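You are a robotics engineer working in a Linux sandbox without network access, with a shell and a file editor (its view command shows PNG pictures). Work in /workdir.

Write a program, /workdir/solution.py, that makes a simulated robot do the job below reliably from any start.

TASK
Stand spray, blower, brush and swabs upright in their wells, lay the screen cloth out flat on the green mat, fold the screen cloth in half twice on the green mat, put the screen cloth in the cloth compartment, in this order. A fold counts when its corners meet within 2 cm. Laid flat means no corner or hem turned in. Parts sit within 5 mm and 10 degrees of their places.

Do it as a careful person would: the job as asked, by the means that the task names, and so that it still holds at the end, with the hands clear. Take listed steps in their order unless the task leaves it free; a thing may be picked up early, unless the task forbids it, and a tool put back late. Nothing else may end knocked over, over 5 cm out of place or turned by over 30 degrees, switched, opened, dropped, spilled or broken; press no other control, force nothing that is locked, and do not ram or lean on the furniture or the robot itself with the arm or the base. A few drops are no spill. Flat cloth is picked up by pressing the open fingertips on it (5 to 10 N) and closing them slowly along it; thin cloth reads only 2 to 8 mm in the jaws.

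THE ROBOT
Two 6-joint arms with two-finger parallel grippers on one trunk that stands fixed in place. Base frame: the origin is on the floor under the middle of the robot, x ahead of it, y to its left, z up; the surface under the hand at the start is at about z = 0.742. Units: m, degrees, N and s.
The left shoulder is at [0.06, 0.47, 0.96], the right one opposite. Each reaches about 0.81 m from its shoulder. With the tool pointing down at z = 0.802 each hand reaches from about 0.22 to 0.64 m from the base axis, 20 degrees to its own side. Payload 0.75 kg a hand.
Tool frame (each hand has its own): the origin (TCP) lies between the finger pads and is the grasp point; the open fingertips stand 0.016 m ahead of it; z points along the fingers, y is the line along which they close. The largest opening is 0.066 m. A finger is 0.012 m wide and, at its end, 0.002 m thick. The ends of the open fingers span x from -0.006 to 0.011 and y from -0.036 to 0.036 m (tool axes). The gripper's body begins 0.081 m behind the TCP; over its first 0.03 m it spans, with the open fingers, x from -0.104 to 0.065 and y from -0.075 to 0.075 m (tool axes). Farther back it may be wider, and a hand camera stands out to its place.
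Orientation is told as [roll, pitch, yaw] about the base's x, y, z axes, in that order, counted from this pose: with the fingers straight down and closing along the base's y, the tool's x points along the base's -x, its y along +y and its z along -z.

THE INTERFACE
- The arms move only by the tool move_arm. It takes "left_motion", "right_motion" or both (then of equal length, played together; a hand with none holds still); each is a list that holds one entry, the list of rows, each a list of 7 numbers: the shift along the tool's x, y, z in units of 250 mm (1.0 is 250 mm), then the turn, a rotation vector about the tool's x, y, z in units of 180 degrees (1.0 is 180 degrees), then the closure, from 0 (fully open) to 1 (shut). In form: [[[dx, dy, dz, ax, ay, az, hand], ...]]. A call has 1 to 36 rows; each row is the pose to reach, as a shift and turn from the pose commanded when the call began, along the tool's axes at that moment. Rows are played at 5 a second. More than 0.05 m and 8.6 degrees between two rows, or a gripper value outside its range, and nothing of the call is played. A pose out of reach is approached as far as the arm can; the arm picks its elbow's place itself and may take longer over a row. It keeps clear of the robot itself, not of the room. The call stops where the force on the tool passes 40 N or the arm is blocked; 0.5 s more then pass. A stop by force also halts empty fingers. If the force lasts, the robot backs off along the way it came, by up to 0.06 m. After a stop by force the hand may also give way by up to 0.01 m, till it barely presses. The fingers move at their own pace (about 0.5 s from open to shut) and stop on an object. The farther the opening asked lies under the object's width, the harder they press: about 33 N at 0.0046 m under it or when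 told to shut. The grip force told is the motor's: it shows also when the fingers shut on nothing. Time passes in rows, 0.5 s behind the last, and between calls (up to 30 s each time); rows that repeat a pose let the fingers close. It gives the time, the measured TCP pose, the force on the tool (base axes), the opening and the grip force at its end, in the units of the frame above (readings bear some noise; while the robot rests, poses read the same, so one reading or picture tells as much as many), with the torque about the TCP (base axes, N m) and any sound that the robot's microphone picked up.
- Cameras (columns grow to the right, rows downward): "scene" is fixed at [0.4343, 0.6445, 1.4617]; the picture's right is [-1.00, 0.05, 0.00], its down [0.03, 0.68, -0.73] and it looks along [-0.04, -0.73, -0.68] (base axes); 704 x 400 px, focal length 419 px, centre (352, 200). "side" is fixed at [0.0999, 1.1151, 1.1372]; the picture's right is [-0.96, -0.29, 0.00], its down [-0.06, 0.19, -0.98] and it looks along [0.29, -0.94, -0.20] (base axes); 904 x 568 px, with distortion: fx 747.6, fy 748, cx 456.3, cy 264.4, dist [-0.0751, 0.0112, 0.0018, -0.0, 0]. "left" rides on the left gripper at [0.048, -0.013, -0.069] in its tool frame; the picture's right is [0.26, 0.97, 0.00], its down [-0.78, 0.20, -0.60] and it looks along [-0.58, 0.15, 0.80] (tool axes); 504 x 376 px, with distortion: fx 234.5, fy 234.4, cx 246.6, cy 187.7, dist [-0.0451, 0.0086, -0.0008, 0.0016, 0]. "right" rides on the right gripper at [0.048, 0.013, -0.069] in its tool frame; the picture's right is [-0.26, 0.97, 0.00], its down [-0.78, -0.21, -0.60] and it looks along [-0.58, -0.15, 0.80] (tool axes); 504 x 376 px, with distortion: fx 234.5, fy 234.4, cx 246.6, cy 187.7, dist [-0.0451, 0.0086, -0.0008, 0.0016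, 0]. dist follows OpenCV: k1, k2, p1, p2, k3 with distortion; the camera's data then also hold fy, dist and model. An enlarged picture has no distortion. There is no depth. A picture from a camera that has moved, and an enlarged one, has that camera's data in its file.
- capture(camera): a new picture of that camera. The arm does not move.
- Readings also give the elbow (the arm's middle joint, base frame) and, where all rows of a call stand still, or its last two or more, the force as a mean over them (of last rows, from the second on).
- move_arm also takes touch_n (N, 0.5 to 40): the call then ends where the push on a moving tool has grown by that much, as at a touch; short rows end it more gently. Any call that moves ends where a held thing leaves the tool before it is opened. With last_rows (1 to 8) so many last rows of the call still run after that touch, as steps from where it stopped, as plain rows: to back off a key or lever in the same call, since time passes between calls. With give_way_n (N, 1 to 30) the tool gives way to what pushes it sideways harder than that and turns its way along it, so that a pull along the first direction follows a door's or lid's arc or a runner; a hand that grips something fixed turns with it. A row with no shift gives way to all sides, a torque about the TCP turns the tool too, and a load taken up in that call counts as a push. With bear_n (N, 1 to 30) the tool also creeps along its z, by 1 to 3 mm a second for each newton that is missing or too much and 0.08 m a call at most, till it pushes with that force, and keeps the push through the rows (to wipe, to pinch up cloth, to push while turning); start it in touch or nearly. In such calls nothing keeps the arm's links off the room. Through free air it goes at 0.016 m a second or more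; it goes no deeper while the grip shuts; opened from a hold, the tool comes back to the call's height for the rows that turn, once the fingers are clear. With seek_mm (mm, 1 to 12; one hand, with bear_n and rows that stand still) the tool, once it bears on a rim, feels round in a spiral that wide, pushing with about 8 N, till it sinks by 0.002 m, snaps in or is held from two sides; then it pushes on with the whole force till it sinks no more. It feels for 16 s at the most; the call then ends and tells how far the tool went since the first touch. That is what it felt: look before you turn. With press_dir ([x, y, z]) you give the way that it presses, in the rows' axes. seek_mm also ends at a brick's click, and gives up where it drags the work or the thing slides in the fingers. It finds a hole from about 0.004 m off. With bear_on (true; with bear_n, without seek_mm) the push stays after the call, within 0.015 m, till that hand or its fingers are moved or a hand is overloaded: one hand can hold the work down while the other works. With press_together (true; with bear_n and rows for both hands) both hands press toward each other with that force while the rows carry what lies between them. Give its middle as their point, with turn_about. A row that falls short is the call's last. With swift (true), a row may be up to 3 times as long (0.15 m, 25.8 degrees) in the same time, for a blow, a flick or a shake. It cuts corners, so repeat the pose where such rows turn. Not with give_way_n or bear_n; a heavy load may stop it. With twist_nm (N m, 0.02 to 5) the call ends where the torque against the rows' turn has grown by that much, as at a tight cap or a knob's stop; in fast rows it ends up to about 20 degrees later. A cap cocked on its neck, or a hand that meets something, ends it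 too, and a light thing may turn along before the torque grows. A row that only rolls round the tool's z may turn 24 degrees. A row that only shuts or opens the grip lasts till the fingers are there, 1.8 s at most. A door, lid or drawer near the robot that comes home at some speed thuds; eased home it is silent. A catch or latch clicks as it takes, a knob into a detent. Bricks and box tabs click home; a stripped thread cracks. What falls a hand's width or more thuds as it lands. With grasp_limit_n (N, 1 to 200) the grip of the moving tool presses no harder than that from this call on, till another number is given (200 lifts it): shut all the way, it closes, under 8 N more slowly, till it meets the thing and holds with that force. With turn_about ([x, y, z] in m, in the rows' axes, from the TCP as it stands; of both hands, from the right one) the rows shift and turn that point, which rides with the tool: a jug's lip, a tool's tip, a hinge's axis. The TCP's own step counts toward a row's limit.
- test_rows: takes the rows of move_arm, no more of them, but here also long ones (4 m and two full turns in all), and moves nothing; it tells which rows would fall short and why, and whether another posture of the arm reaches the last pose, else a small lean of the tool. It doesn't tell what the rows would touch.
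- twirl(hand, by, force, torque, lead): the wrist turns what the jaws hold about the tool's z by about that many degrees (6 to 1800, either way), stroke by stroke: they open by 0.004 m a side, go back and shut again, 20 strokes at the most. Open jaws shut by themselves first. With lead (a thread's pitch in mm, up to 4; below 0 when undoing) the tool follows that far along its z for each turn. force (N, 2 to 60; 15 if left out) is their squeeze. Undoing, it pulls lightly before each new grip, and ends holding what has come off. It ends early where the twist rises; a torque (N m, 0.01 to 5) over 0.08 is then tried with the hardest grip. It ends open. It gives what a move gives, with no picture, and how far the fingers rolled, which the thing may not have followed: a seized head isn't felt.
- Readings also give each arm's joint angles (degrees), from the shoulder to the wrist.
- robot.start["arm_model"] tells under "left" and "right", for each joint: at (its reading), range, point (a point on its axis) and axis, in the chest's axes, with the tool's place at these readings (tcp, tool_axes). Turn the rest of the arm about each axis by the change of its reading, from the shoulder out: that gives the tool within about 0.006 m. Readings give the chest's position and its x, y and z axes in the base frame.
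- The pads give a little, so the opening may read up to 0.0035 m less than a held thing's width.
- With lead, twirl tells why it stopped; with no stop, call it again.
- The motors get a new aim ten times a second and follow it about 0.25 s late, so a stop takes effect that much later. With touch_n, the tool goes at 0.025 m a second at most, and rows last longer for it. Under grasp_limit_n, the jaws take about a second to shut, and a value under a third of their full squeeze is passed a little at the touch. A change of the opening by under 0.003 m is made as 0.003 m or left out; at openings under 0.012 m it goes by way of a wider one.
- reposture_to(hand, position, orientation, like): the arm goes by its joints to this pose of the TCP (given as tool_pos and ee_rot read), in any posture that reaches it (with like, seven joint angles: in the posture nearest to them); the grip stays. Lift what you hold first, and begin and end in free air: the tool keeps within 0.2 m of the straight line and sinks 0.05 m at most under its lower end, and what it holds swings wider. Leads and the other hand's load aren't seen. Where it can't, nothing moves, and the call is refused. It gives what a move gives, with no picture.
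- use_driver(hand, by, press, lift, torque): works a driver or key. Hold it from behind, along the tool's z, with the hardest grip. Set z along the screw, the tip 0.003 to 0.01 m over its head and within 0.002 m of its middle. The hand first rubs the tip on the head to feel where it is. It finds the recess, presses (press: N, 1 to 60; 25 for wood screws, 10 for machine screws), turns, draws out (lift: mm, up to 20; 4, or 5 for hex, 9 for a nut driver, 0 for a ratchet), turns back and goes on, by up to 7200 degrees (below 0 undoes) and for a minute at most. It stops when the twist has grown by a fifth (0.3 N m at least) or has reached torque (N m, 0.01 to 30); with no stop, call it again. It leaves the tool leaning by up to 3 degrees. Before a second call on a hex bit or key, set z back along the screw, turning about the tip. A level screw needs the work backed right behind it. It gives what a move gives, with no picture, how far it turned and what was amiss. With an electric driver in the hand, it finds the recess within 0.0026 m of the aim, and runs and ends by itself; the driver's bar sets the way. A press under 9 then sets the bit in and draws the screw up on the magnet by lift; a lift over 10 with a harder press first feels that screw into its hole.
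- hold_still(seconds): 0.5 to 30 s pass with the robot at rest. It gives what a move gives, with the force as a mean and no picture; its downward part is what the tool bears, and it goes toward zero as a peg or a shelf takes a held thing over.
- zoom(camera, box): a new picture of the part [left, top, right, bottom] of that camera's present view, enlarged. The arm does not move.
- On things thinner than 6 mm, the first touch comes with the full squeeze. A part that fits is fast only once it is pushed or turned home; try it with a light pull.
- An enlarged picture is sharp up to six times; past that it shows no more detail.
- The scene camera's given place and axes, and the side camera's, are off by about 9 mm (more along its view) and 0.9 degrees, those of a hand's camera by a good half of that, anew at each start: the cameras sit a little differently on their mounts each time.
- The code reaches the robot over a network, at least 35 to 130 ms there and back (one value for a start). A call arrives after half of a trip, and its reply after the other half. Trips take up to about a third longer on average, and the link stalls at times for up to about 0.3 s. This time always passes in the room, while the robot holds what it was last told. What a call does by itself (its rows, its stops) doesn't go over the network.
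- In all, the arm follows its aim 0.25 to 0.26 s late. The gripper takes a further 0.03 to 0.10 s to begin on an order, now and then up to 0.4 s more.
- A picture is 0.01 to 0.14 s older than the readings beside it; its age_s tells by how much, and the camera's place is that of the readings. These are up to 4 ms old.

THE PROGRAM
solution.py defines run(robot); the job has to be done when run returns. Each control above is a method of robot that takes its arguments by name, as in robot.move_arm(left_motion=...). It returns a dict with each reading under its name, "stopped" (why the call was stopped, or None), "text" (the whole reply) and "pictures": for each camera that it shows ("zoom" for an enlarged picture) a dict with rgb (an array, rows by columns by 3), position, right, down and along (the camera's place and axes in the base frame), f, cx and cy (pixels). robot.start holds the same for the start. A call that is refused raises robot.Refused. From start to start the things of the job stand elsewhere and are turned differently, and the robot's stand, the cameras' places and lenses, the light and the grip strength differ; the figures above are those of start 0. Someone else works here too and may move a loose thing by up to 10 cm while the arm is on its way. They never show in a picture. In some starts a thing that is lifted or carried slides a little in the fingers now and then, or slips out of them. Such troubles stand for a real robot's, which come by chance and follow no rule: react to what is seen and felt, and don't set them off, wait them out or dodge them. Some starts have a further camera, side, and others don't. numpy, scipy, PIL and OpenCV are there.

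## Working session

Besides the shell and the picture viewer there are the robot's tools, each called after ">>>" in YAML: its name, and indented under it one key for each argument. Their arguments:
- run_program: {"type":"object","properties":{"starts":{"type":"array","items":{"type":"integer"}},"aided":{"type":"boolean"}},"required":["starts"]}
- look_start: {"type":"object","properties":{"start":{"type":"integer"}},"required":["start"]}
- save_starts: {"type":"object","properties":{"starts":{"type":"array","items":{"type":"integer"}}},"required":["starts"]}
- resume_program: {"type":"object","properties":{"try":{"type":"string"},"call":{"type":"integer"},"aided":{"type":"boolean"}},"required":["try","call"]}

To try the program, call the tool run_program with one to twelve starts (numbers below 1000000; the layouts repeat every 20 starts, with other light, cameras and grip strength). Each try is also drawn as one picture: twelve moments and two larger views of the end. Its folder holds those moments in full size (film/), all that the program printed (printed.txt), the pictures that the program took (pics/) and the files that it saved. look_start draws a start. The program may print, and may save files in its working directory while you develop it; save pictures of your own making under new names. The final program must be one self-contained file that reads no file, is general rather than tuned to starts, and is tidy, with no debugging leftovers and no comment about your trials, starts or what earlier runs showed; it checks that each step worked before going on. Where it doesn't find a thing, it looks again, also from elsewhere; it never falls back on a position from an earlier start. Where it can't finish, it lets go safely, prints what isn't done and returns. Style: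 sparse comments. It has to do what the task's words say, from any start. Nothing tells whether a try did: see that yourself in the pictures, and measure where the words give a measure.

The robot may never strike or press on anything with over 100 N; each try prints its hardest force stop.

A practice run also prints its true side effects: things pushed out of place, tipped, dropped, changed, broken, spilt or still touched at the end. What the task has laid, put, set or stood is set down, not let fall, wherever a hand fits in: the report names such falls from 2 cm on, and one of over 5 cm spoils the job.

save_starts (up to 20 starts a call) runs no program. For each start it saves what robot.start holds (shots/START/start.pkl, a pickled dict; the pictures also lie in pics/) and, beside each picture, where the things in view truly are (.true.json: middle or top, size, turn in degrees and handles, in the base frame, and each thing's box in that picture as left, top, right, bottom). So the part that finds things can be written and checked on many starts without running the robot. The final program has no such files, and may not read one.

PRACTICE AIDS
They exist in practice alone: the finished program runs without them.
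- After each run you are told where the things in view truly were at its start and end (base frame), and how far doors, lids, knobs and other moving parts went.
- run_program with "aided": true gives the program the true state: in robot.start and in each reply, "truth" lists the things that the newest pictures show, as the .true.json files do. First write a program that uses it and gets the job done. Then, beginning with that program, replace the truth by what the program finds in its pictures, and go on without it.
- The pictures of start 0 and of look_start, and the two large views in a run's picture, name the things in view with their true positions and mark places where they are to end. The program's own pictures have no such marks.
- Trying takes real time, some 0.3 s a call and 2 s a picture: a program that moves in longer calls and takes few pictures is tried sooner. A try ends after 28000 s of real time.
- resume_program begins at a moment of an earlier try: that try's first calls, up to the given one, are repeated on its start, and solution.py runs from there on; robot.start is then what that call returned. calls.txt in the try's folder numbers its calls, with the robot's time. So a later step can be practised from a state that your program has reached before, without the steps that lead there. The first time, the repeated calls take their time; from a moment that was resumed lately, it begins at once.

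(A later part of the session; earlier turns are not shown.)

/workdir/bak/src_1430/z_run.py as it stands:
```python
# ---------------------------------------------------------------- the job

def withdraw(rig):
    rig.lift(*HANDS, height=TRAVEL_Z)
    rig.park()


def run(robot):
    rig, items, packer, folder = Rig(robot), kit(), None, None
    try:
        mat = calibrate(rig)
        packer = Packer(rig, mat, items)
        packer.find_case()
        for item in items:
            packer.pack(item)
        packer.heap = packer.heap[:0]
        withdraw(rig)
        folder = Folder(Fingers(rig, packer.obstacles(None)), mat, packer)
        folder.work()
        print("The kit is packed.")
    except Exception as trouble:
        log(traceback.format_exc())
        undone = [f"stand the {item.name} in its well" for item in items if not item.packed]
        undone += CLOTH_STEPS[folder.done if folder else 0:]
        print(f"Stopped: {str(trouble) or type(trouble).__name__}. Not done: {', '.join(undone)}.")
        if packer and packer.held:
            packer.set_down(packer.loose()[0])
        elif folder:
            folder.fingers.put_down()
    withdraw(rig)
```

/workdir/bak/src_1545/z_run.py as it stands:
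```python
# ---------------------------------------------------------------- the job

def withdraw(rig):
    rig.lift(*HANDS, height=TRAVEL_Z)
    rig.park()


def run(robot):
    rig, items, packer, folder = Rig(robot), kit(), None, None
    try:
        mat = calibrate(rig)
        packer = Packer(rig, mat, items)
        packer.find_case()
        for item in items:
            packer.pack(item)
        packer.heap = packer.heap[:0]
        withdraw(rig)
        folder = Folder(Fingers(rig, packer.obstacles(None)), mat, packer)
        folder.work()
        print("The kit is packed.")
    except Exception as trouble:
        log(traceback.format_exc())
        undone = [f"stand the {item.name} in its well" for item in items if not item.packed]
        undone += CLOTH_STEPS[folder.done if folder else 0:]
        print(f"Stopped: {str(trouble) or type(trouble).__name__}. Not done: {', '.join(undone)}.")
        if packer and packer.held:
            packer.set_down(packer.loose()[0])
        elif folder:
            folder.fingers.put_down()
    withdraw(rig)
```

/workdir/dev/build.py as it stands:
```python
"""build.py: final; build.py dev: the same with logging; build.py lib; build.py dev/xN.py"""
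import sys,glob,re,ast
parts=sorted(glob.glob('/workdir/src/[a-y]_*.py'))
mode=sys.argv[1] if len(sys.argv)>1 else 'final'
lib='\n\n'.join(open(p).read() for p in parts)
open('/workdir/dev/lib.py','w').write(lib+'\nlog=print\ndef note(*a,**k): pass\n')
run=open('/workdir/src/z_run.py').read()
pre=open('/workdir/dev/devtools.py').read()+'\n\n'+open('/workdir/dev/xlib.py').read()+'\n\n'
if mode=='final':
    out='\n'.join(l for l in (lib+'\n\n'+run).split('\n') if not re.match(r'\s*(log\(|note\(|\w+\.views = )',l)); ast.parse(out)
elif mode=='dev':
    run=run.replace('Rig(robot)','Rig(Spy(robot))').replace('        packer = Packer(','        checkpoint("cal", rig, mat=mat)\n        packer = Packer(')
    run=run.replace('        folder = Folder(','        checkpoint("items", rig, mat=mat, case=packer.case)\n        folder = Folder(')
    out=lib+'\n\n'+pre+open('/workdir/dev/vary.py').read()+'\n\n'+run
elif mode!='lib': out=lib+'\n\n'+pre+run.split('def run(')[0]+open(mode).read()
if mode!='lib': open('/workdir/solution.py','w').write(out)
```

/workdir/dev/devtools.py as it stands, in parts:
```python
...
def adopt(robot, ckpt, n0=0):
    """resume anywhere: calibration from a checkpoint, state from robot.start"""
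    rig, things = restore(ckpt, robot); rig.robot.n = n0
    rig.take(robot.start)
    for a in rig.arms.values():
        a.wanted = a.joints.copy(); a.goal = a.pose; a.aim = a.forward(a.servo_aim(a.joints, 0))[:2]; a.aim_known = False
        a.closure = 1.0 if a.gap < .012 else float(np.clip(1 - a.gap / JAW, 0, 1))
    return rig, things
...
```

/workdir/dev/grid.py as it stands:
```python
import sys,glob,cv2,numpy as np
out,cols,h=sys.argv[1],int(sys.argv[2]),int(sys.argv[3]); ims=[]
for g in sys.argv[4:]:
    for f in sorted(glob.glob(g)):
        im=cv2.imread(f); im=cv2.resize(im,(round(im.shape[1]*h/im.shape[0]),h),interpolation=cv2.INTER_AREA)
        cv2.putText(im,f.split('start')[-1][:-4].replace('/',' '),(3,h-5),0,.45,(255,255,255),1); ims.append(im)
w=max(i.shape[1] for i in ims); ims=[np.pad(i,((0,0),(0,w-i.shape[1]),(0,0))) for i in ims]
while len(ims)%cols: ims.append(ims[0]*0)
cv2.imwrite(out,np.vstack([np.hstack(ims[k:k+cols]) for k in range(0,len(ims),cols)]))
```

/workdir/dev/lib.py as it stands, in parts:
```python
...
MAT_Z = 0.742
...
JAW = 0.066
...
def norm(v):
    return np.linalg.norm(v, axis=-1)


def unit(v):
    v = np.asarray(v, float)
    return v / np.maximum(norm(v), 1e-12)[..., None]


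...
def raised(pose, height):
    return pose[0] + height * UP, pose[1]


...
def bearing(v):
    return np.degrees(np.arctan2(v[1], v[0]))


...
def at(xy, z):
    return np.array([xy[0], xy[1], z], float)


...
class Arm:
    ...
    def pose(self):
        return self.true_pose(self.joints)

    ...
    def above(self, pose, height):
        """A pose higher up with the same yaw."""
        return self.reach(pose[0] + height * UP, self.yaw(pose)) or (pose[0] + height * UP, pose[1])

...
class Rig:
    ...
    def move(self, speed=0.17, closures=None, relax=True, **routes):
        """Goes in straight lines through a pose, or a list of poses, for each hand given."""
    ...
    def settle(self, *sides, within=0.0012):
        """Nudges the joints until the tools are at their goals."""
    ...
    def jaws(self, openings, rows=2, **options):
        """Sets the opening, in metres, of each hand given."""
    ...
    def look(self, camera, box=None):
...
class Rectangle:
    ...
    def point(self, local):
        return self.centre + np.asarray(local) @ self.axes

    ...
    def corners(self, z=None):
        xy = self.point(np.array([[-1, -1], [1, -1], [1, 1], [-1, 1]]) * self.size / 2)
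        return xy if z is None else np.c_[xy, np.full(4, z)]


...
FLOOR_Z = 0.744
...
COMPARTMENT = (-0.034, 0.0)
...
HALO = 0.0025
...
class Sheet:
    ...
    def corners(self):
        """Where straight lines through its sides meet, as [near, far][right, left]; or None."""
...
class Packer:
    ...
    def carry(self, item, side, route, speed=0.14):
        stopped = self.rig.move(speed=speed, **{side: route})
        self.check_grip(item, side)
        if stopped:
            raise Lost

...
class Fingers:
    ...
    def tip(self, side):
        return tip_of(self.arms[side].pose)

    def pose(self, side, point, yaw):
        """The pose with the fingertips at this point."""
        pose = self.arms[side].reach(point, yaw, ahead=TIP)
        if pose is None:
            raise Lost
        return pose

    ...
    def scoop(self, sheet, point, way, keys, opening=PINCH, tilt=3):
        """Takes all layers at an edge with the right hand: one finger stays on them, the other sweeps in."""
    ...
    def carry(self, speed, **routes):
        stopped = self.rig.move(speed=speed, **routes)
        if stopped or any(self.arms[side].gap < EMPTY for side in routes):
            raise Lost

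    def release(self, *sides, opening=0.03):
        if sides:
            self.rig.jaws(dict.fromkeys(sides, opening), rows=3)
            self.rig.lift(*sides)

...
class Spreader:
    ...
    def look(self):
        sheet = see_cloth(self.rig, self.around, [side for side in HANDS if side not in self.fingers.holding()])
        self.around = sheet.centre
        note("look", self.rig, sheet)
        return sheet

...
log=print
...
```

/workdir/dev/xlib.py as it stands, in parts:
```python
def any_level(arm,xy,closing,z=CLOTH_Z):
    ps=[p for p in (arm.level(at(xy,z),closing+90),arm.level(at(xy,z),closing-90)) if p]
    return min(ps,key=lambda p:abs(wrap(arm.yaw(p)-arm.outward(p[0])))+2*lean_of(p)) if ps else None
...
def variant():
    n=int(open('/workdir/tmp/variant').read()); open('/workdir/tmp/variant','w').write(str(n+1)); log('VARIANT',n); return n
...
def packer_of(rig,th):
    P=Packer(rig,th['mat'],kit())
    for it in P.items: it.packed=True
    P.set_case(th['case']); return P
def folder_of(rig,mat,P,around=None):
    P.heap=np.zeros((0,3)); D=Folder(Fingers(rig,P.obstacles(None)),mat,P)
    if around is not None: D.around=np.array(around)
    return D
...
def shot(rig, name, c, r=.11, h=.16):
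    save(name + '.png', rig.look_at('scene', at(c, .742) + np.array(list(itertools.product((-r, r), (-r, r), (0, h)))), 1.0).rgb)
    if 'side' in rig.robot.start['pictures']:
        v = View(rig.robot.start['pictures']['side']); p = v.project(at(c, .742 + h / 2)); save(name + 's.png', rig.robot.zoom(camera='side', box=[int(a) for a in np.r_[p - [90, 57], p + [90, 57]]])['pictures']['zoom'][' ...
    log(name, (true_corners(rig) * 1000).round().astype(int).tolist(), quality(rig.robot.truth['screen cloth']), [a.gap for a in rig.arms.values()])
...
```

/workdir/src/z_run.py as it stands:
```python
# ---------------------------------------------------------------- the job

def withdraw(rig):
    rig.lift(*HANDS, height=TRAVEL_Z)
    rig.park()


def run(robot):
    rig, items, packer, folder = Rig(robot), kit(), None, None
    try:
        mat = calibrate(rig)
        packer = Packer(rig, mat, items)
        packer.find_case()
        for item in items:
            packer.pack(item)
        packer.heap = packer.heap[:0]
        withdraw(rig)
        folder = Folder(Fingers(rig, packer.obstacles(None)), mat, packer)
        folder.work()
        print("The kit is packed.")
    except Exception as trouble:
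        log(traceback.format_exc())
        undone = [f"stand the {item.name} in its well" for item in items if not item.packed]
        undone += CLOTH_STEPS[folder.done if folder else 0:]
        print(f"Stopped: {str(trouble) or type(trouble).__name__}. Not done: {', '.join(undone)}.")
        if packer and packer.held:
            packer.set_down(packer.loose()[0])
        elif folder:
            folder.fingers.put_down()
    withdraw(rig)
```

View /workdir/tmp/g.png

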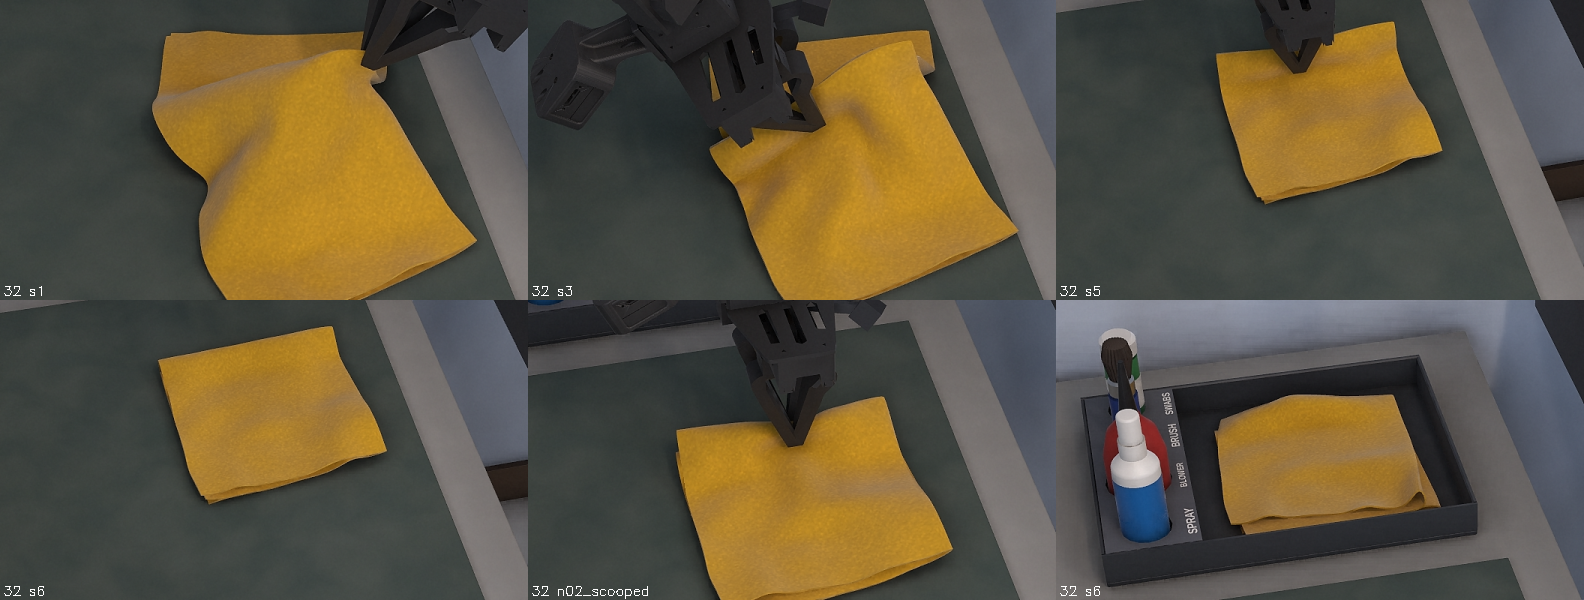

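```bash
cd /workdir
cat > dev/x35.py <<'E'
def run(robot):
  try:
    rig, th = adopt(robot, '/workdir/runs/039_start32/items.ckpt', 409); mat = th['mat']; P = packer_of(rig, th)
    D = folder_of(rig, mat, P, (.38, -.14)); F = D.fingers; case = P.case
    op, tilt = [(.036, 7), (.027, 9), (.044, 6)][variant()]
    packet = D.look(); start, end = packet.corners().mean(0); way = unit(end - start); turn = case.yaw + 90 - bearing(way)
    yaw = F.scoop(packet, start + HALO * way, way, [], op, tilt); tip = F.tip('right')[:2]
    depth = (tip - start) @ way; ell = norm(end - start) - depth; log('depth', depth, ell)
    shot(rig, 's1', packet.centre, .1, .05)
    F.carry(.1, right=[F.pose('right', at(tip + way * y, MAT_Z + h), yaw) for y, h in ((.005, .05), (.04, .1), (.05, ell + .05))])
    shot(rig, 's2', packet.centre)
    pts = [(.13, ell + .045), (.075, ell + .003), (.04, ell - .02), (.105 - ell, .045), (.074 - ell, .018)]
    route = [F.pose('right', at(case.point([COMPARTMENT[0], y]), FLOOR_Z + h), yaw + turn) for y, h in pts]
    F.carry(.12, right=route[:1]); F.carry(.1, right=route[1:]); c = case.point(COMPARTMENT); shot(rig, 's3', c, .11, .05)
    F.release('right', opening=.035); shot(rig, 's4', c, .11, .05); log(rig.robot.truth['screen cloth'])
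  except Exception: log(traceback.format_exc())
E
echo 0 > tmp/variant; python3 dev/build.py dev/x35.py
```

```text
(no output)
```

>>> resume_program:
  try: "066_start32"
  call: 409
  aided: true

```text
start 32: the program ran to its end; ended at 728 s after 29 calls; force stops 0; side effects: none; picture: runs/068_start32/film.png
truly, at the start (base frame, m): spray bottle middle [0.671, 0.18, 0.799], turned -5.0 degrees; air blower middle [0.531, 0.235, 0.802], turned -98.0 degrees; dust brush middle [0.54, 0.17, 0.795], turned -102.0 degrees; swab tube middle [0.41, 0.357, 0.784], turned 119.0 degrees; screen cloth middle [0.33, 0.152, 0.759], its own corners [[0.305, 0.256, 0.741], [0.335, 0.163, 0.741], [0.421, 0.034, 0.743], [0.272, 0.184, 0.772]], 20% lying open; green mat top [0.46, -0.12, 0.742], turned 90.0 degrees; cloth compartment top [0.386, -0.455, 0.744], turned -90.0 degrees; kit case middle [0.42, -0.455, 0.754], turned -90.0 degrees; network lead middle [0.376, 0.45, 0.743]
truly, at the end (base frame, m): spray bottle middle [0.522, -0.381, 0.803], turned -52.0 degrees; air blower middle [0.521, -0.436, 0.806], turned -113.0 degrees; dust brush middle [0.522, -0.489, 0.799], turned -126.0 degrees; swab tube middle [0.52, -0.532, 0.788], turned 78.0 degrees; screen cloth middle [0.373, -0.419, 0.759], its own corners [[0.409, -0.381, 0.76], [0.43, -0.369, 0.748], [0.364, -0.306, 0.743], [0.354, -0.306, 0.756]], 26% lying open; green mat top [0.46, -0.12, 0.742], turned 90.0 degrees; cloth compartment top [0.386, -0.455, 0.744], turned -90.0 degrees; kit case middle [0.42, -0.455, 0.754], turned -90.0 degrees
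```

>>> resume_program:
  try: "066_start32"
  call: 409
  aided: true

```text
start 32: the program ran to its end; ended at 729 s after 29 calls; force stops 0; side effects: none; picture: runs/069_start32/film.png
truly, at the start (base frame, m): spray bottle middle [0.671, 0.18, 0.799], turned -5.0 degrees; air blower middle [0.531, 0.235, 0.802], turned -98.0 degrees; dust brush middle [0.54, 0.17, 0.795], turned -102.0 degrees; swab tube middle [0.41, 0.357, 0.784], turned 119.0 degrees; screen cloth middle [0.33, 0.152, 0.759], its own corners [[0.305, 0.256, 0.741], [0.335, 0.163, 0.741], [0.421, 0.034, 0.743], [0.272, 0.184, 0.772]], 20% lying open; green mat top [0.46, -0.12, 0.742], turned 90.0 degrees; cloth compartment top [0.386, -0.455, 0.744], turned -90.0 degrees; kit case middle [0.42, -0.455, 0.754], turned -90.0 degrees; network lead middle [0.376, 0.45, 0.743]
truly, at the end (base frame, m): spray bottle middle [0.522, -0.381, 0.803], turned -52.0 degrees; air blower middle [0.521, -0.436, 0.806], turned -113.0 degrees; dust brush middle [0.522, -0.489, 0.799], turned -126.0 degrees; swab tube middle [0.52, -0.532, 0.788], turned 78.0 degrees; screen cloth middle [0.377, -0.463, 0.753], its own corners [[0.464, -0.406, 0.752], [0.44, -0.425, 0.745], [0.441, -0.391, 0.745], [0.44, -0.383, 0.76]], 25% lying open; green mat top [0.46, -0.12, 0.742], turned 90.0 degrees; cloth compartment top [0.386, -0.455, 0.744], turned -90.0 degrees; kit case middle [0.42, -0.455, 0.754], turned -90.0 degrees
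```

```bash
cd /workdir; cat runs/068*/log.txt runs/069*/log.txt | cut -c1-420; python3 dev/grid.py tmp/g.png 4 230 runs/068*/s[1-4].png runs/069*/s[1-4].png
```

```text
VARIANT 0
n01_look c 416 t 700.3 w 9 [[0.447, -0.067, 0.75], [0.444, -0.079, 0.743], [0.442, -0.064, 0.743], [0.444, -0.064, 0.749]] 0.26 PACKET max 16 [[3, 2, 8], [0, -10, 1], [-2, 5, 1], [0, 5, 7]] top 20 [0.0658, 0.0659] ('area 0.250', [0.153, 0.15])
shift [-0.001 -0.003] 0.83 66
pinched [('right', 0.0082)]
depth 0.022389556268179563 0.12374138392622333
s1 [[450, -73, 750], [447, -76, 743], [444, -60, 743], [447, -62, 749]] PACKET max 16 [[3, -5, 8], [0, -8, 1], [-3, 8, 1], [0, 6, 7]] top 36 [0.0658, 0.0082]
s2 [[410, -112, 788], [415, -183, 773], [421, -116, 743], [424, -116, 745]]  [0.0658, 0.0082]
s3 [[410, -381, 760], [430, -369, 748], [364, -306, 743], [354, -306, 756]]  [0.0658, 0.0082]
s4 [[409, -381, 760], [430, -369, 748], [364, -306, 743], [354, -306, 756]]  [0.0658, 0.0349]
{'name': 'screen cloth', 'centre': [0.373, -0.419, 0.759], 'corners': [[0.312, -0.339, 0.777], [0.344, -0.502, 0.769], [0.448, -0.499, 0.753], [0.364, -0.306, 0.743]], 'top_z': 0.795, 'own_corners': [[0.409, -0.381, 0.76], [0.43, -0.369, 0.748], [0.364, -0.306, 0.743], [0.354, -0.306, 0.756]], 'lies_open': 0.26}
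VARIANT 1
n01_look c 416 t 700.4 w 12 [[0.447, -0.067, 0.75], [0.444, -0.079, 0.743], [0.442, -0.064, 0.743], [0.444, -0.064, 0.749]] 0.26 PACKET max 16 [[3, 2, 8], [0, -10, 1], [-2, 5, 1], [0, 5, 7]] top 20 [0.0658, 0.0659] ('area 0.250', [0.153, 0.15])
shift [ 0.    -0.002] 0.85 67
pinched [('right', 0.004)]
depth 0.014424353759780035 0.1317974234867572
s1 [[454, -86, 749], [446, -83, 743], [444, -68, 744], [447, -71, 749]] PACKET max 21 [[6, -9, 7], [-2, -6, 1], [-4, 9, 2], [-1, 6, 7]] top 41 [0.0658, 0.004]
s2 [[428, -119, 799], [441, -163, 790], [446, -160, 785], [431, -142, 784]] PACKET max 46 [[-9, 27, 57], [5, -17, 48], [10, -14, 43], [-6, 4, 42]] top 199 [0.0658, 0.0038]
s3 [[464, -407, 752], [440, -425, 745], [441, -391, 745], [441, -384, 759]] PACKET max 43 [[18, -5, 10], [-7, -23, 3], [-6, 11, 3], [-6, 18, 17]] top 41 [0.0658, 0.0038]
s4 [[464, -406, 752], [440, -425, 745], [441, -391, 745], [440, -383, 760]] PACKET max 44 [[18, -5, 10], [-6, -24, 3], [-5, 10, 3], [-6, 18, 18]] top 36 [0.0658, 0.0349]
{'name': 'screen cloth', 'centre': [0.377, -0.463, 0.753], 'corners': [[0.31, -0.388, 0.748], [0.306, -0.53, 0.765], [0.432, -0.528, 0.747], [0.464, -0.406, 0.752]], 'top_z': 0.778, 'own_corners': [[0.464, -0.406, 0.752], [0.44, -0.425, 0.745], [0.441, -0.391, 0.745], [0.44, -0.383, 0.76]], 'lies_open': 0.25}
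```

View /workdir/tmp/g.png

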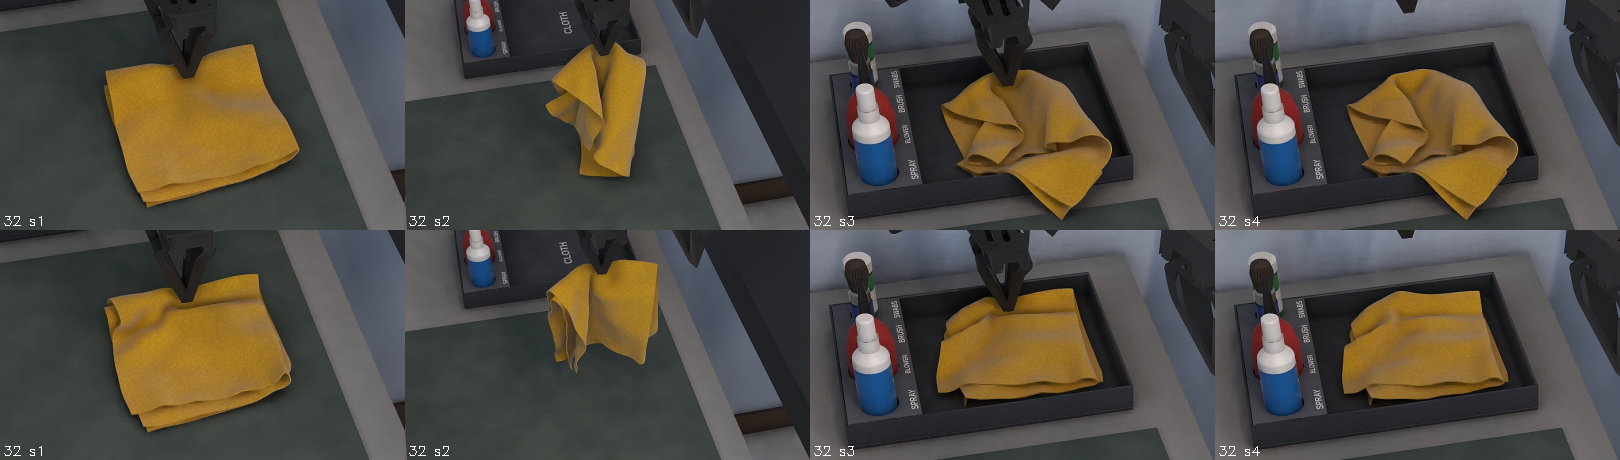

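```bash
cd /workdir; cat > dev/x35.py <<'E'
def run(robot):
  try:
    rig, th = adopt(robot, '/workdir/runs/039_start32/items.ckpt', 409); mat = th['mat']; P = packer_of(rig, th)
    D = folder_of(rig, mat, P, (.38, -.14)); F = D.fingers; case = P.case; arm = rig.arms['right']
    op, tilt, mode = [(.036, 7, 'low'), (.048, 6, 'low'), (.04, 0, 'hover')][variant()]
    packet = D.look(); start, end = packet.corners().mean(0); way = unit(end - start); turn = case.yaw + 90 - bearing(way)
    if mode == 'low':
        yaw = F.scoop(packet, start + HALO * way, way, [], op, tilt)
    else:
        pose = any_level(arm, start + way * (op / 2 - .008), bearing(way), MAT_Z + .006); yaw = arm.yaw(pose)
        rig.move(speed=.2, closures={'right': 1 - op / JAW}, right=arm.above(pose, .1)); rig.move(speed=.1, right=raised(pose, .02)); rig.settle('right'); rig.move(speed=.05, right=pose); rig.settle('right')
        shot(rig, 's0', packet.centre, .1, .05)
        rig.jaws({'right': 0}, rows=6); rig.jaws({'right': 0})
    tip = F.tip('right')[:2]
    depth = (tip - start) @ way; ell = norm(end - start) - depth; log('depth', depth, ell)
    shot(rig, 's1', packet.centre, .1, .05); c = case.point(COMPARTMENT)
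    if mode == 'low':
        pts = [(.2, .02), (.14, .052), (.09, .052), (.03, .036), (.074 - ell, .03), (.074 - ell, .018)]
        route = [F.pose('right', at(case.point([COMPARTMENT[0], y]), FLOOR_Z + h), yaw + turn) for y, h in pts]
        F.carry(.08, right=route[:4]); shot(rig, 's2', c + [0, .08], .11, .05); F.carry(.06, right=route[4:])
    else:
        F.carry(.1, right=[F.pose('right', at(tip + way * y, MAT_Z + h), yaw) for y, h in ((.005, .05), (.04, .1), (.05, ell + .04))])
        shot(rig, 's2', packet.centre)
        pts = [(.13, ell + .045), (.075, ell + .003), (.04, ell - .02), (.105 - ell, .045), (.074 - ell, .018)]
        route = [F.pose('right', at(case.point([COMPARTMENT[0], y]), FLOOR_Z + h), yaw + turn) for y, h in pts]
        F.carry(.12, right=route[:1]); F.carry(.1, right=route[1:])
    shot(rig, 's3', c, .11, .05)
    F.release('right', opening=.035); shot(rig, 's4', c, .11, .05)
  except Exception: log(traceback.format_exc())
E
echo 0 > tmp/variant; python3 dev/build.py dev/x35.py
```

```text
(no output)
```

>>> resume_program:
  try: "066_start32"
  call: 409
  aided: true

```text
start 32: the program ran to its end; ended at 726 s after 28 calls; force stops 0; side effects: none; picture: runs/070_start32/film.png
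truly, at the start (base frame, m): spray bottle middle [0.671, 0.18, 0.799], turned -5.0 degrees; air blower middle [0.531, 0.235, 0.802], turned -98.0 degrees; dust brush middle [0.54, 0.17, 0.795], turned -102.0 degrees; swab tube middle [0.41, 0.357, 0.784], turned 119.0 degrees; screen cloth middle [0.33, 0.152, 0.759], its own corners [[0.305, 0.256, 0.741], [0.335, 0.163, 0.741], [0.421, 0.034, 0.743], [0.272, 0.184, 0.772]], 20% lying open; green mat top [0.46, -0.12, 0.742], turned 90.0 degrees; cloth compartment top [0.386, -0.455, 0.744], turned -90.0 degrees; kit case middle [0.42, -0.455, 0.754], turned -90.0 degrees; network lead middle [0.376, 0.45, 0.743]
truly, at the end (base frame, m): spray bottle middle [0.522, -0.381, 0.803], turned -52.0 degrees; air blower middle [0.521, -0.436, 0.806], turned -113.0 degrees; dust brush middle [0.522, -0.489, 0.799], turned -126.0 degrees; swab tube middle [0.52, -0.532, 0.788], turned 78.0 degrees; screen cloth middle [0.38, -0.453, 0.748], its own corners [[0.451, -0.389, 0.753], [0.447, -0.388, 0.745], [0.444, -0.374, 0.748], [0.446, -0.376, 0.754]], 27% lying open; green mat top [0.46, -0.12, 0.742], turned 90.0 degrees; cloth compartment top [0.386, -0.455, 0.744], turned -90.0 degrees; kit case middle [0.42, -0.455, 0.754], turned -90.0 degrees
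```

>>> resume_program:
  try: "066_start32"
  call: 409
  aided: true

```text
start 32: the program ran to its end; ended at 725 s after 28 calls; force stops 0; side effects: none; picture: runs/071_start32/film.png
truly, at the start (base frame, m): spray bottle middle [0.671, 0.18, 0.799], turned -5.0 degrees; air blower middle [0.531, 0.235, 0.802], turned -98.0 degrees; dust brush middle [0.54, 0.17, 0.795], turned -102.0 degrees; swab tube middle [0.41, 0.357, 0.784], turned 119.0 degrees; screen cloth middle [0.33, 0.152, 0.759], its own corners [[0.305, 0.256, 0.741], [0.335, 0.163, 0.741], [0.421, 0.034, 0.743], [0.272, 0.184, 0.772]], 20% lying open; green mat top [0.46, -0.12, 0.742], turned 90.0 degrees; cloth compartment top [0.386, -0.455, 0.744], turned -90.0 degrees; kit case middle [0.42, -0.455, 0.754], turned -90.0 degrees; network lead middle [0.376, 0.45, 0.743]
truly, at the end (base frame, m): spray bottle middle [0.522, -0.381, 0.803], turned -52.0 degrees; air blower middle [0.521, -0.436, 0.806], turned -113.0 degrees; dust brush middle [0.522, -0.489, 0.799], turned -126.0 degrees; swab tube middle [0.52, -0.532, 0.788], turned 78.0 degrees; screen cloth middle [0.383, -0.439, 0.748], its own corners [[0.453, -0.377, 0.753], [0.45, -0.374, 0.745], [0.446, -0.359, 0.748], [0.448, -0.362, 0.754]], 26% lying open; green mat top [0.46, -0.12, 0.742], turned 90.0 degrees; cloth compartment top [0.386, -0.455, 0.744], turned -90.0 degrees; kit case middle [0.42, -0.455, 0.754], turned -90.0 degrees
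```

>>> resume_program:
  try: "066_start32"
  call: 409
  aided: true

```text
start 32: the program ran to its end; ended at 730 s after 27 calls; force stops 0; side effects: none; picture: runs/072_start32/film.png
truly, at the start (base frame, m): spray bottle middle [0.671, 0.18, 0.799], turned -5.0 degrees; air blower middle [0.531, 0.235, 0.802], turned -98.0 degrees; dust brush middle [0.54, 0.17, 0.795], turned -102.0 degrees; swab tube middle [0.41, 0.357, 0.784], turned 119.0 degrees; screen cloth middle [0.33, 0.152, 0.759], its own corners [[0.305, 0.256, 0.741], [0.335, 0.163, 0.741], [0.421, 0.034, 0.743], [0.272, 0.184, 0.772]], 20% lying open; green mat top [0.46, -0.12, 0.742], turned 90.0 degrees; cloth compartment top [0.386, -0.455, 0.744], turned -90.0 degrees; kit case middle [0.42, -0.455, 0.754], turned -90.0 degrees; network lead middle [0.376, 0.45, 0.743]
truly, at the end (base frame, m): spray bottle middle [0.522, -0.381, 0.803], turned -52.0 degrees; air blower middle [0.521, -0.436, 0.806], turned -113.0 degrees; dust brush middle [0.522, -0.489, 0.799], turned -126.0 degrees; swab tube middle [0.52, -0.532, 0.788], turned 78.0 degrees; screen cloth middle [0.379, -0.453, 0.749], its own corners [[0.451, -0.384, 0.752], [0.443, -0.386, 0.745], [0.443, -0.376, 0.747], [0.444, -0.377, 0.752]], 27% lying open; green mat top [0.46, -0.12, 0.742], turned 90.0 degrees; cloth compartment top [0.386, -0.455, 0.744], turned -90.0 degrees; kit case middle [0.42, -0.455, 0.754], turned -90.0 degrees
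```

```bash
cd /workdir; cat runs/07[012]*/log.txt | grep -v n01 | cut -c1-220; python3 dev/grid.py tmp/g.png 4 230 runs/07[012]*/s[1-4].png
```

```text
VARIANT 0
shift [ 0.001 -0.002] 0.84 66
pinched [('right', 0.0032)]
depth 0.024606618872828986 0.12171474651344462
s1 [[451, -75, 749], [448, -79, 743], [446, -62, 743], [449, -64, 749]] PACKET max 17 [[3, -5, 7], [-1, -9, 1], [-3, 8, 1], [1, 6, 7]] top 40 [0.0658, 0.0032]
s2 [[455, -319, 759], [449, -324, 746], [448, -311, 743], [450, -308, 751]] PACKET max 19 [[5, -4, 17], [-2, -9, 4], [-3, 5, 1], [-1, 8, 9]] top 56 [0.0658, 0.003]
s3 [[452, -389, 753], [447, -388, 745], [444, -374, 748], [446, -376, 754]] PACKET max 17 [[5, -7, 11], [0, -6, 3], [-3, 8, 6], [-1, 6, 12]] top 39 [0.0658, 0.003]
s4 [[451, -389, 753], [447, -388, 745], [444, -374, 748], [446, -376, 754]] PACKET max 17 [[4, -7, 11], [0, -6, 3], [-3, 8, 6], [-1, 6, 12]] top 25 [0.0658, 0.035]
VARIANT 1
shift [ 0.    -0.003] 0.83 67
pinched [('right', 0.0078)]
depth 0.03339877567016989 0.11281572706385815
s1 [[456, -70, 749], [452, -80, 743], [452, -64, 743], [455, -64, 749]] PACKET max 17 [[2, -1, 7], [-2, -10, 1], [-2, 6, 1], [1, 6, 7]] top 38 [0.0658, 0.0078]
s2 [[455, -317, 755], [449, -318, 743], [446, -303, 743], [449, -303, 747]] PACKET max 20 [[5, -7, 13], [-1, -8, 1], [-4, 7, 1], [-1, 7, 5]] top 54 [0.0658, 0.0078]
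s3 [[453, -377, 752], [450, -374, 745], [446, -359, 748], [448, -362, 754]] PACKET max 19 [[4, -9, 10], [1, -6, 3], [-3, 9, 6], [-1, 6, 12]] top 38 [0.0658, 0.0078]
s4 [[453, -377, 753], [450, -374, 745], [446, -359, 748], [448, -362, 754]] PACKET max 19 [[4, -9, 11], [1, -6, 3], [-3, 9, 6], [-1, 6, 12]] top 24 [0.0658, 0.0354]
VARIANT 2
s0 [[447, -67, 750], [444, -79, 743], [442, -64, 743], [444, -64, 749]] PACKET max 16 [[3, 2, 8], [0, -10, 1], [-2, 5, 1], [0, 5, 7]] top 20 [0.0658, 0.04]
depth 0.011776493447673767 0.1342251871229726
s1 [[447, -67, 750], [444, -79, 743], [442, -64, 743], [444, -64, 749]] PACKET max 16 [[3, 2, 8], [0, -10, 1], [-2, 5, 1], [0, 5, 7]] top 23 [0.0658, 0.0058]
s2 [[431, -136, 774], [426, -166, 772], [430, -149, 764], [430, -133, 767]] PACKET max 33 [[2, 10, 32], [-3, -20, 30], [1, -3, 22], [1, 13, 25]] top 183 [0.0658, 0.0056]
s3 [[451, -384, 752], [443, -386, 745], [443, -376, 747], [444, -377, 752]] PACKET max 12 [[6, -3, 10], [-2, -5, 3], [-2, 5, 5], [-1, 4, 10]] top 34 [0.0658, 0.0056]
s4 [[451, -384, 752], [443, -386, 745], [443, -376, 747], [444, -377, 752]] PACKET max 12 [[6, -3, 10], [-2, -5, 3], [-2, 5, 5], [-1, 4, 10]] top 32 [0.0658, 0.0346]
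```

View /workdir/tmp/g.png

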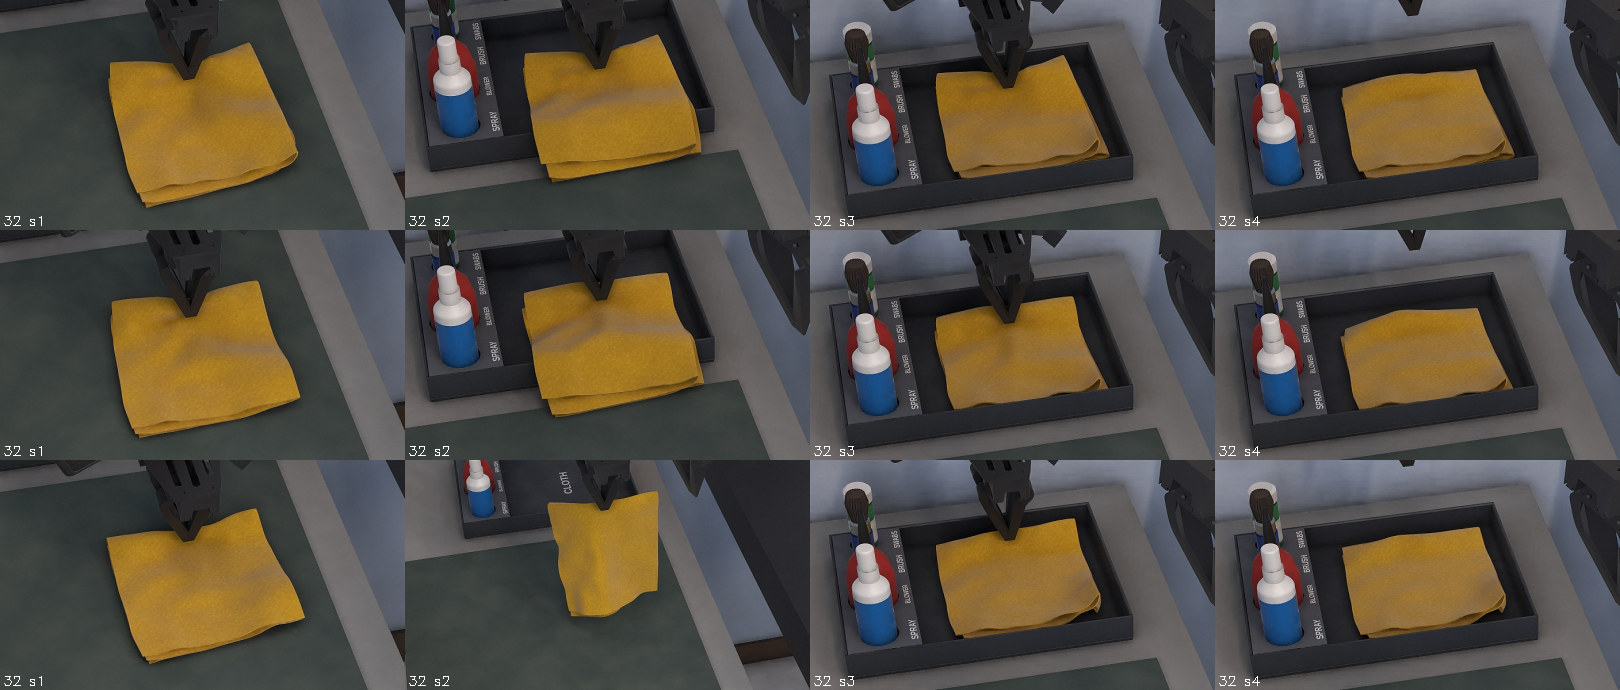

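```bash
cd /workdir
cat dev/off.py; sed -n 1,202p src/a_geometry.py | grep -n "^def \|^class \|^[A-Z_]* = " ; grep -n "def facing" -A6 src/a_geometry.py; grep -n "class Rectangle" -A32 src/a_geometry.py; grep -n "def room" -A16 src/*.py | cut -d- -f3-
```

```text
"""offline helpers: a Folder with no robot, from a run's checkpoint and stored looks"""
import sys,pickle,time,glob
sys.path.insert(0,'/workdir/dev')
src=open('/workdir/dev/lib.py').read()+'\n'+open('/workdir/dev/xlib.py').read()
exec(src); np.set_printoptions(linewidth=200, suppress=True, precision=3)
def make(cls,d):
    o=object.__new__(cls); o.__dict__.update(d); return o
def load(run):
    D=pickle.load(open(run+'/items.ckpt','rb')); rig=make(Rig,D['rig']); rig.arms={k:make(Arm,a) for k,a in rig.arms.items()}
    th={k:make(globals()[c],d) for k,(c,d) in D['things'].items()}
    return folder_of(rig,th['mat'],packer_of(rig,th))
def sheet_of(f):
    vs,t=pickle.load(open(f,'rb')); vs=[make(View,v) for v in vs]; s=sheet_in(vs,CLOTH_Z); s.views=vs; return s,t
13:HANDS = ("left", "right")
14:TABLE_Z = 0.740
15:MAT_Z = 0.742
16:UP = np.array([0.0, 0.0, 1.0])
17:POINTING_DOWN = np.diag([-1.0, 1.0, -1.0])
18:JAW = 0.066
19:TIP = 0.016
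22:class GiveUp(Exception):
26:class Lost(Exception):
32:def norm(v):
36:def unit(v):
41:def rotation(vector):
45:def turn_between(a, b):
50:def yawed(degrees):
54:def facing(heading, lean=0.0, spin=0.0):
59:def tilt_of(pose):
65:def lean_of(pose):
69:def raised(pose, height):
73:def tip_of(pose):
77:def bearing(v):
81:def towards(degrees):
85:def wrap(degrees, period=360.0):
89:def at(xy, z):
93:def left_of(v):
97:def blobs(mask, least=1):
104:def morph(mask, operation, size):
109:def sample(image, pixels, outside=np.nan):
114:class View:
184:class Raster:
54:def facing(heading, lean=0.0, spin=0.0):
55-    """Fingers down, rolled by spin, then leaning towards the heading."""
56-    return yawed(heading) @ rotation([0, -np.radians(lean), 0]) @ yawed(spin) @ POINTING_DOWN
57-
58-
59-def tilt_of(pose):
60-    """Rotation vector that takes fingers pointing down to those of the pose."""
src/f_wells.py:22:def room(poses, opening, points):
    """The least distance that the hand keeps from these points, and its body and camera from the table."""
    low, high = hand_boxes(opening)
    least = 0.05
    for position, axes in poses:
        local = ((points[norm(points - position) < 0.24] - position) @ axes)[:, None]
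        lowest = position[2] + np.minimum(low[:2] * axes[2], high[:2] * axes[2]).sum(1).min()
        least = min(least, lowest - MAT_Z, np.maximum(low - local, local - high).max(2).min(initial=1))
    return least


def backed(pose, distance):
    return pose[0] - distance * pose[1][:, 2], pose[1]


def way_in(pose):
    """From travelling height to a pose, the last stretch along the fingers."""
```

```bash
cd /workdir; python3 dev/sm.py runs/063_* | cut -c1-900
```

```text
60 .21 D p3.2 .25 W182 .26 D p2 .45 W383 p2 .59 p2 
   n44 c309 .99 F[-2,-3,-11,2]z[3,17,1,6] m7,9 p2/2 
   n46 c335 .51 STRIP 7,21 p4.2 
   n49 c356 .26 PK19 [[1,0,19],[5,3,1],[-1,1,2],[-5,-3,1]] p3.0 
   n56 c376 .26 PK21 [[5,-11,17],[1,4,5],[-2,5,5],[-4,2,3]] The kit is packed.
61 .23 D p2 .44 W313 .44 D p2 .48 W329 p8.7 .5 .51 D p2 .38 W332 p2 .62 .62 D p2 .39 W258 .41 D p2 .38 W363 p2 .59 p2 .76 p3.0/2.1 .78 p2/2 .78 p2/2 .75 p2/2 
   n65 c527 .93 F[-31,-34,-3,-28]z[10,1,15,10] p0/2 ! p2 
   n67 c563 .94 F[-23,-27,-22,-34]z[9,2,21,11] m20,23 D p2 .44 W331 p2 .54 .54 p2/2 Stopped: the cloth cou
62 .22 D p2 .31 W290 .31 D p2 .49 W354 p2 .62 .62 p2/0 p2 
   n49 c345 .96 F[-25,-34,-33,-8]z[23,17,1,16] m17,19 p2/2 
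   n51 c373 .92 F[-25,-19,-29,-27]z[5,1,5,1] p2/2 
   n53 c402 .86 F[-77,-24,-51,-19]z[16,3,1,1] p2/2 .81 p2/3 
   n57 c458 .9 F[-81,-17,-5,-31]z[7,1,17,16] p2/2 
   n59 c485 .86 F[-85,-27,-48,-6]z[4,3,1,13] p2/2 
   n61 c515 .94 F[-53,-26,-29,-15]z[1,1,4,26] p2/2 
   n63 c542 .98 F[-12,-17,-26,-3]z[15,16,1,5] m7,13 p2/2 
   n65 c568 .5 STRIP 23,32 p3 Stopped: the cloth cou
63 .19 D LOST:touch>shift_in .19 D p4.2 .25 W194 .27 D p2 .3 W248 .31 D p2 .45 W360 p2 .56 .57 D p2 .56 W346 p2 .64 .66 p2/2 
   n52 c388 .89 F[-2,-61,-34,-1]z[4,10,4,9] p2/1 
   n54 c415 .99 F[-8,-10,-2,-3]z[1,1,1,16] m7,7 p2/2 
   n56 c443 .52 STRIP 16,28 p3.9 
   n59 c465 .27 PK28 [[6,2,25],[-17,-8,10],[7,4,1],[5,2,14]] p3.1 
   n66 c485 .26 PK39 [[6,5,26],[-22,-17,7],[9,7,3],[8,5,14]] The kit is packed.
64 .19 D p2 .32 W232 .34 D p2 .42 W356 p2 .72 .72 p2/0 p2 
   n45 c322 .95 F[-6,-6,-4,-37]z[8,1,1,14] p2/1 
   n47 c349 1.0 F[2,-2,1,-3]z[1,10,10,2] m4,5 p2/3 
   n49 c375 .53 STRIP 9,15 p2 
   n52 c397 .26 PK23 [[3,9,18],[7,-2,5],[3,1,1],[-12,-9,15]] p3.3 
   n59 c417 .24 PK36 [[3,9,22],[8,-1,10],[4,11,3],[-16,-18,13]] The kit is packed.
65 .2 D p2 .32 W298 .35 D p3 .39 W352 p2 .56 p2 .64 p2/2 
   n46 c323 .99 F[1,-8,-2,1]z[1,12,1,1] m5,8 p2/2 
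   n48 c349 .52 STRIP 8,9 p3 
   n51 c371 .26 PK36 [[1,5,1],[-11,-18,26],[1,12,13],[10,1,3]] p8.8 
   n58 c391 .25 PK26 [[2,3,3],[-10,-13,20],[-1,10,18],[9,0,5]] The kit is packed.
66 .23 D p2 .36 W269 .36 D p2 .31 W352 p2 .58 p2 
   n45 c313 .88 F[2,2,-93,-12]z[10,5,25,1] p2/2 
   n47 c343 .97 F[3,-18,-8,0]z[1,17,1,1] m15,8 p2/2 
   n49 c373 .99 F[-1,-1,0,-7]z[4,1,2,15] m8,4 p2/2 
   n51 c401 .53 STRIP 5,17 p4.3 
   n54 c426 .27 PK18 [[-3,1,1],[-3,-4,19],[4,5,12],[1,-2,6]] p9.1 
   n61 c446 .26 PK19 [[-3,2,3],[2,-11,16],[1,6,14],[-1,2,10]] The kit is packed.
67 .26 D p2 .37 W256 .39 D p2 .37 W276 .37 D p2 .38 W245 .39 D p2 .34 W256 .35 D p0 p0 p2 .32 W253 .32 D p2 .39 W347 p2 .5 p2 .6 p2/2 
   n65 c471 .88 F[-27,-41,-71,-9]z[14,8,1,1] NEAR LOST:pinch>touch 
   n66 c475 .88 F[-27,-41,-71,-9]z[14,8,1,1] NEAR LOST:pinch>touch 
   n67 c479 .88 F[-27,-41,-71,-9]z[14,8,1,1] D p2 .48 W316 .5 D p2 .45 W329 .46 D p2 .52 W356 p2 .63 Stopped: the cloth cou
68 .2 D p2 .28 W254 .3 D p2 .4 W324 .42 D p2 .36 W277 .37 D p2 .36 W339 p2 .63 p2 .64 D p2 .37 W332 p2 .47 .48 D p2 .29 W240 .3 D p2 .26 W298 .27 D p2 .36 W376 p2 .49 .49 D p2 .45 W280 .45 D p3.2 .53 W334 p2 .66 .67 p2/2 
   n68 c574 .88 F[-36,-46,-15,-28]z[1,12,1,25] p2/2 Stopped: the cloth cou
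69 .23 D p2 .37 W238 .38 D p0 p3 .39 W270 .4 D p2 .37 W356 p2 .7 .72 p2/2 
   n48 c357 .96 F[-7,-3,-17,-14]z[4,1,1,2] m20,15 p2/2 
   n50 c385 .98 F[-11,-2,-7,-6]z[9,12,6,2] m8,12 p2/2 
   n52 c414 .52 STRIP 6,10 p3.2 
   n55 c435 .26 PK27 [[7,1,4],[-1,2,1],[-5,-10,25],[-1,8,6]] p7.4 
   n62 c455 .25 PK24 [[4,3,8],[-4,3,3],[-2,-11,23],[2,6,15]] The kit is packed.
70 .2 D p3.1 .31 W275 .32 D p1 .33 W284 .33 D p2 LOST:draw_out>carry .24 D p2 .47 W284 .47 D p2 .41 W291 .42 D p2 .32 W303 .32 D p3 .35 W280 .36 D p2 .42 W319 .43 D p2 .5 W347 p3 .64 .64 p2/2 
   n61 c471 .97 F[-23,-13,-5,-12]z[16,17,1,1] m13,17 NEAR LOST:pinch>touch 
   n62 c475 .97 F[-23,-13,-5,-12]z[16,17,1,1] m13,18 NEAR LOST:pinch>touch Stopped: the cloth cou
71 .27 D p2 .37 W345 p2 .45 p2 .8 p2/2 
   n44 c301 .99 F[-5,-3,-3,-11]z[1,1,2,21] m6,5 p3/2 
   n46 c329 .98 F[-2,-12,-26,-5]z[1,19,19,1] m10,8 p2/2 
   n48 c357 .5 STRIP 18,28 p7.3 
   n51 c379 .27 PK21 [[3,-4,20],[2,-1,2],[-1,3,5],[-5,3,1]] p3.6 
   n58 c401 .27 PK27 [[11,-14,12],[-1,3,7],[-4,7,10],[-6,5,3]] The kit is packed.
```

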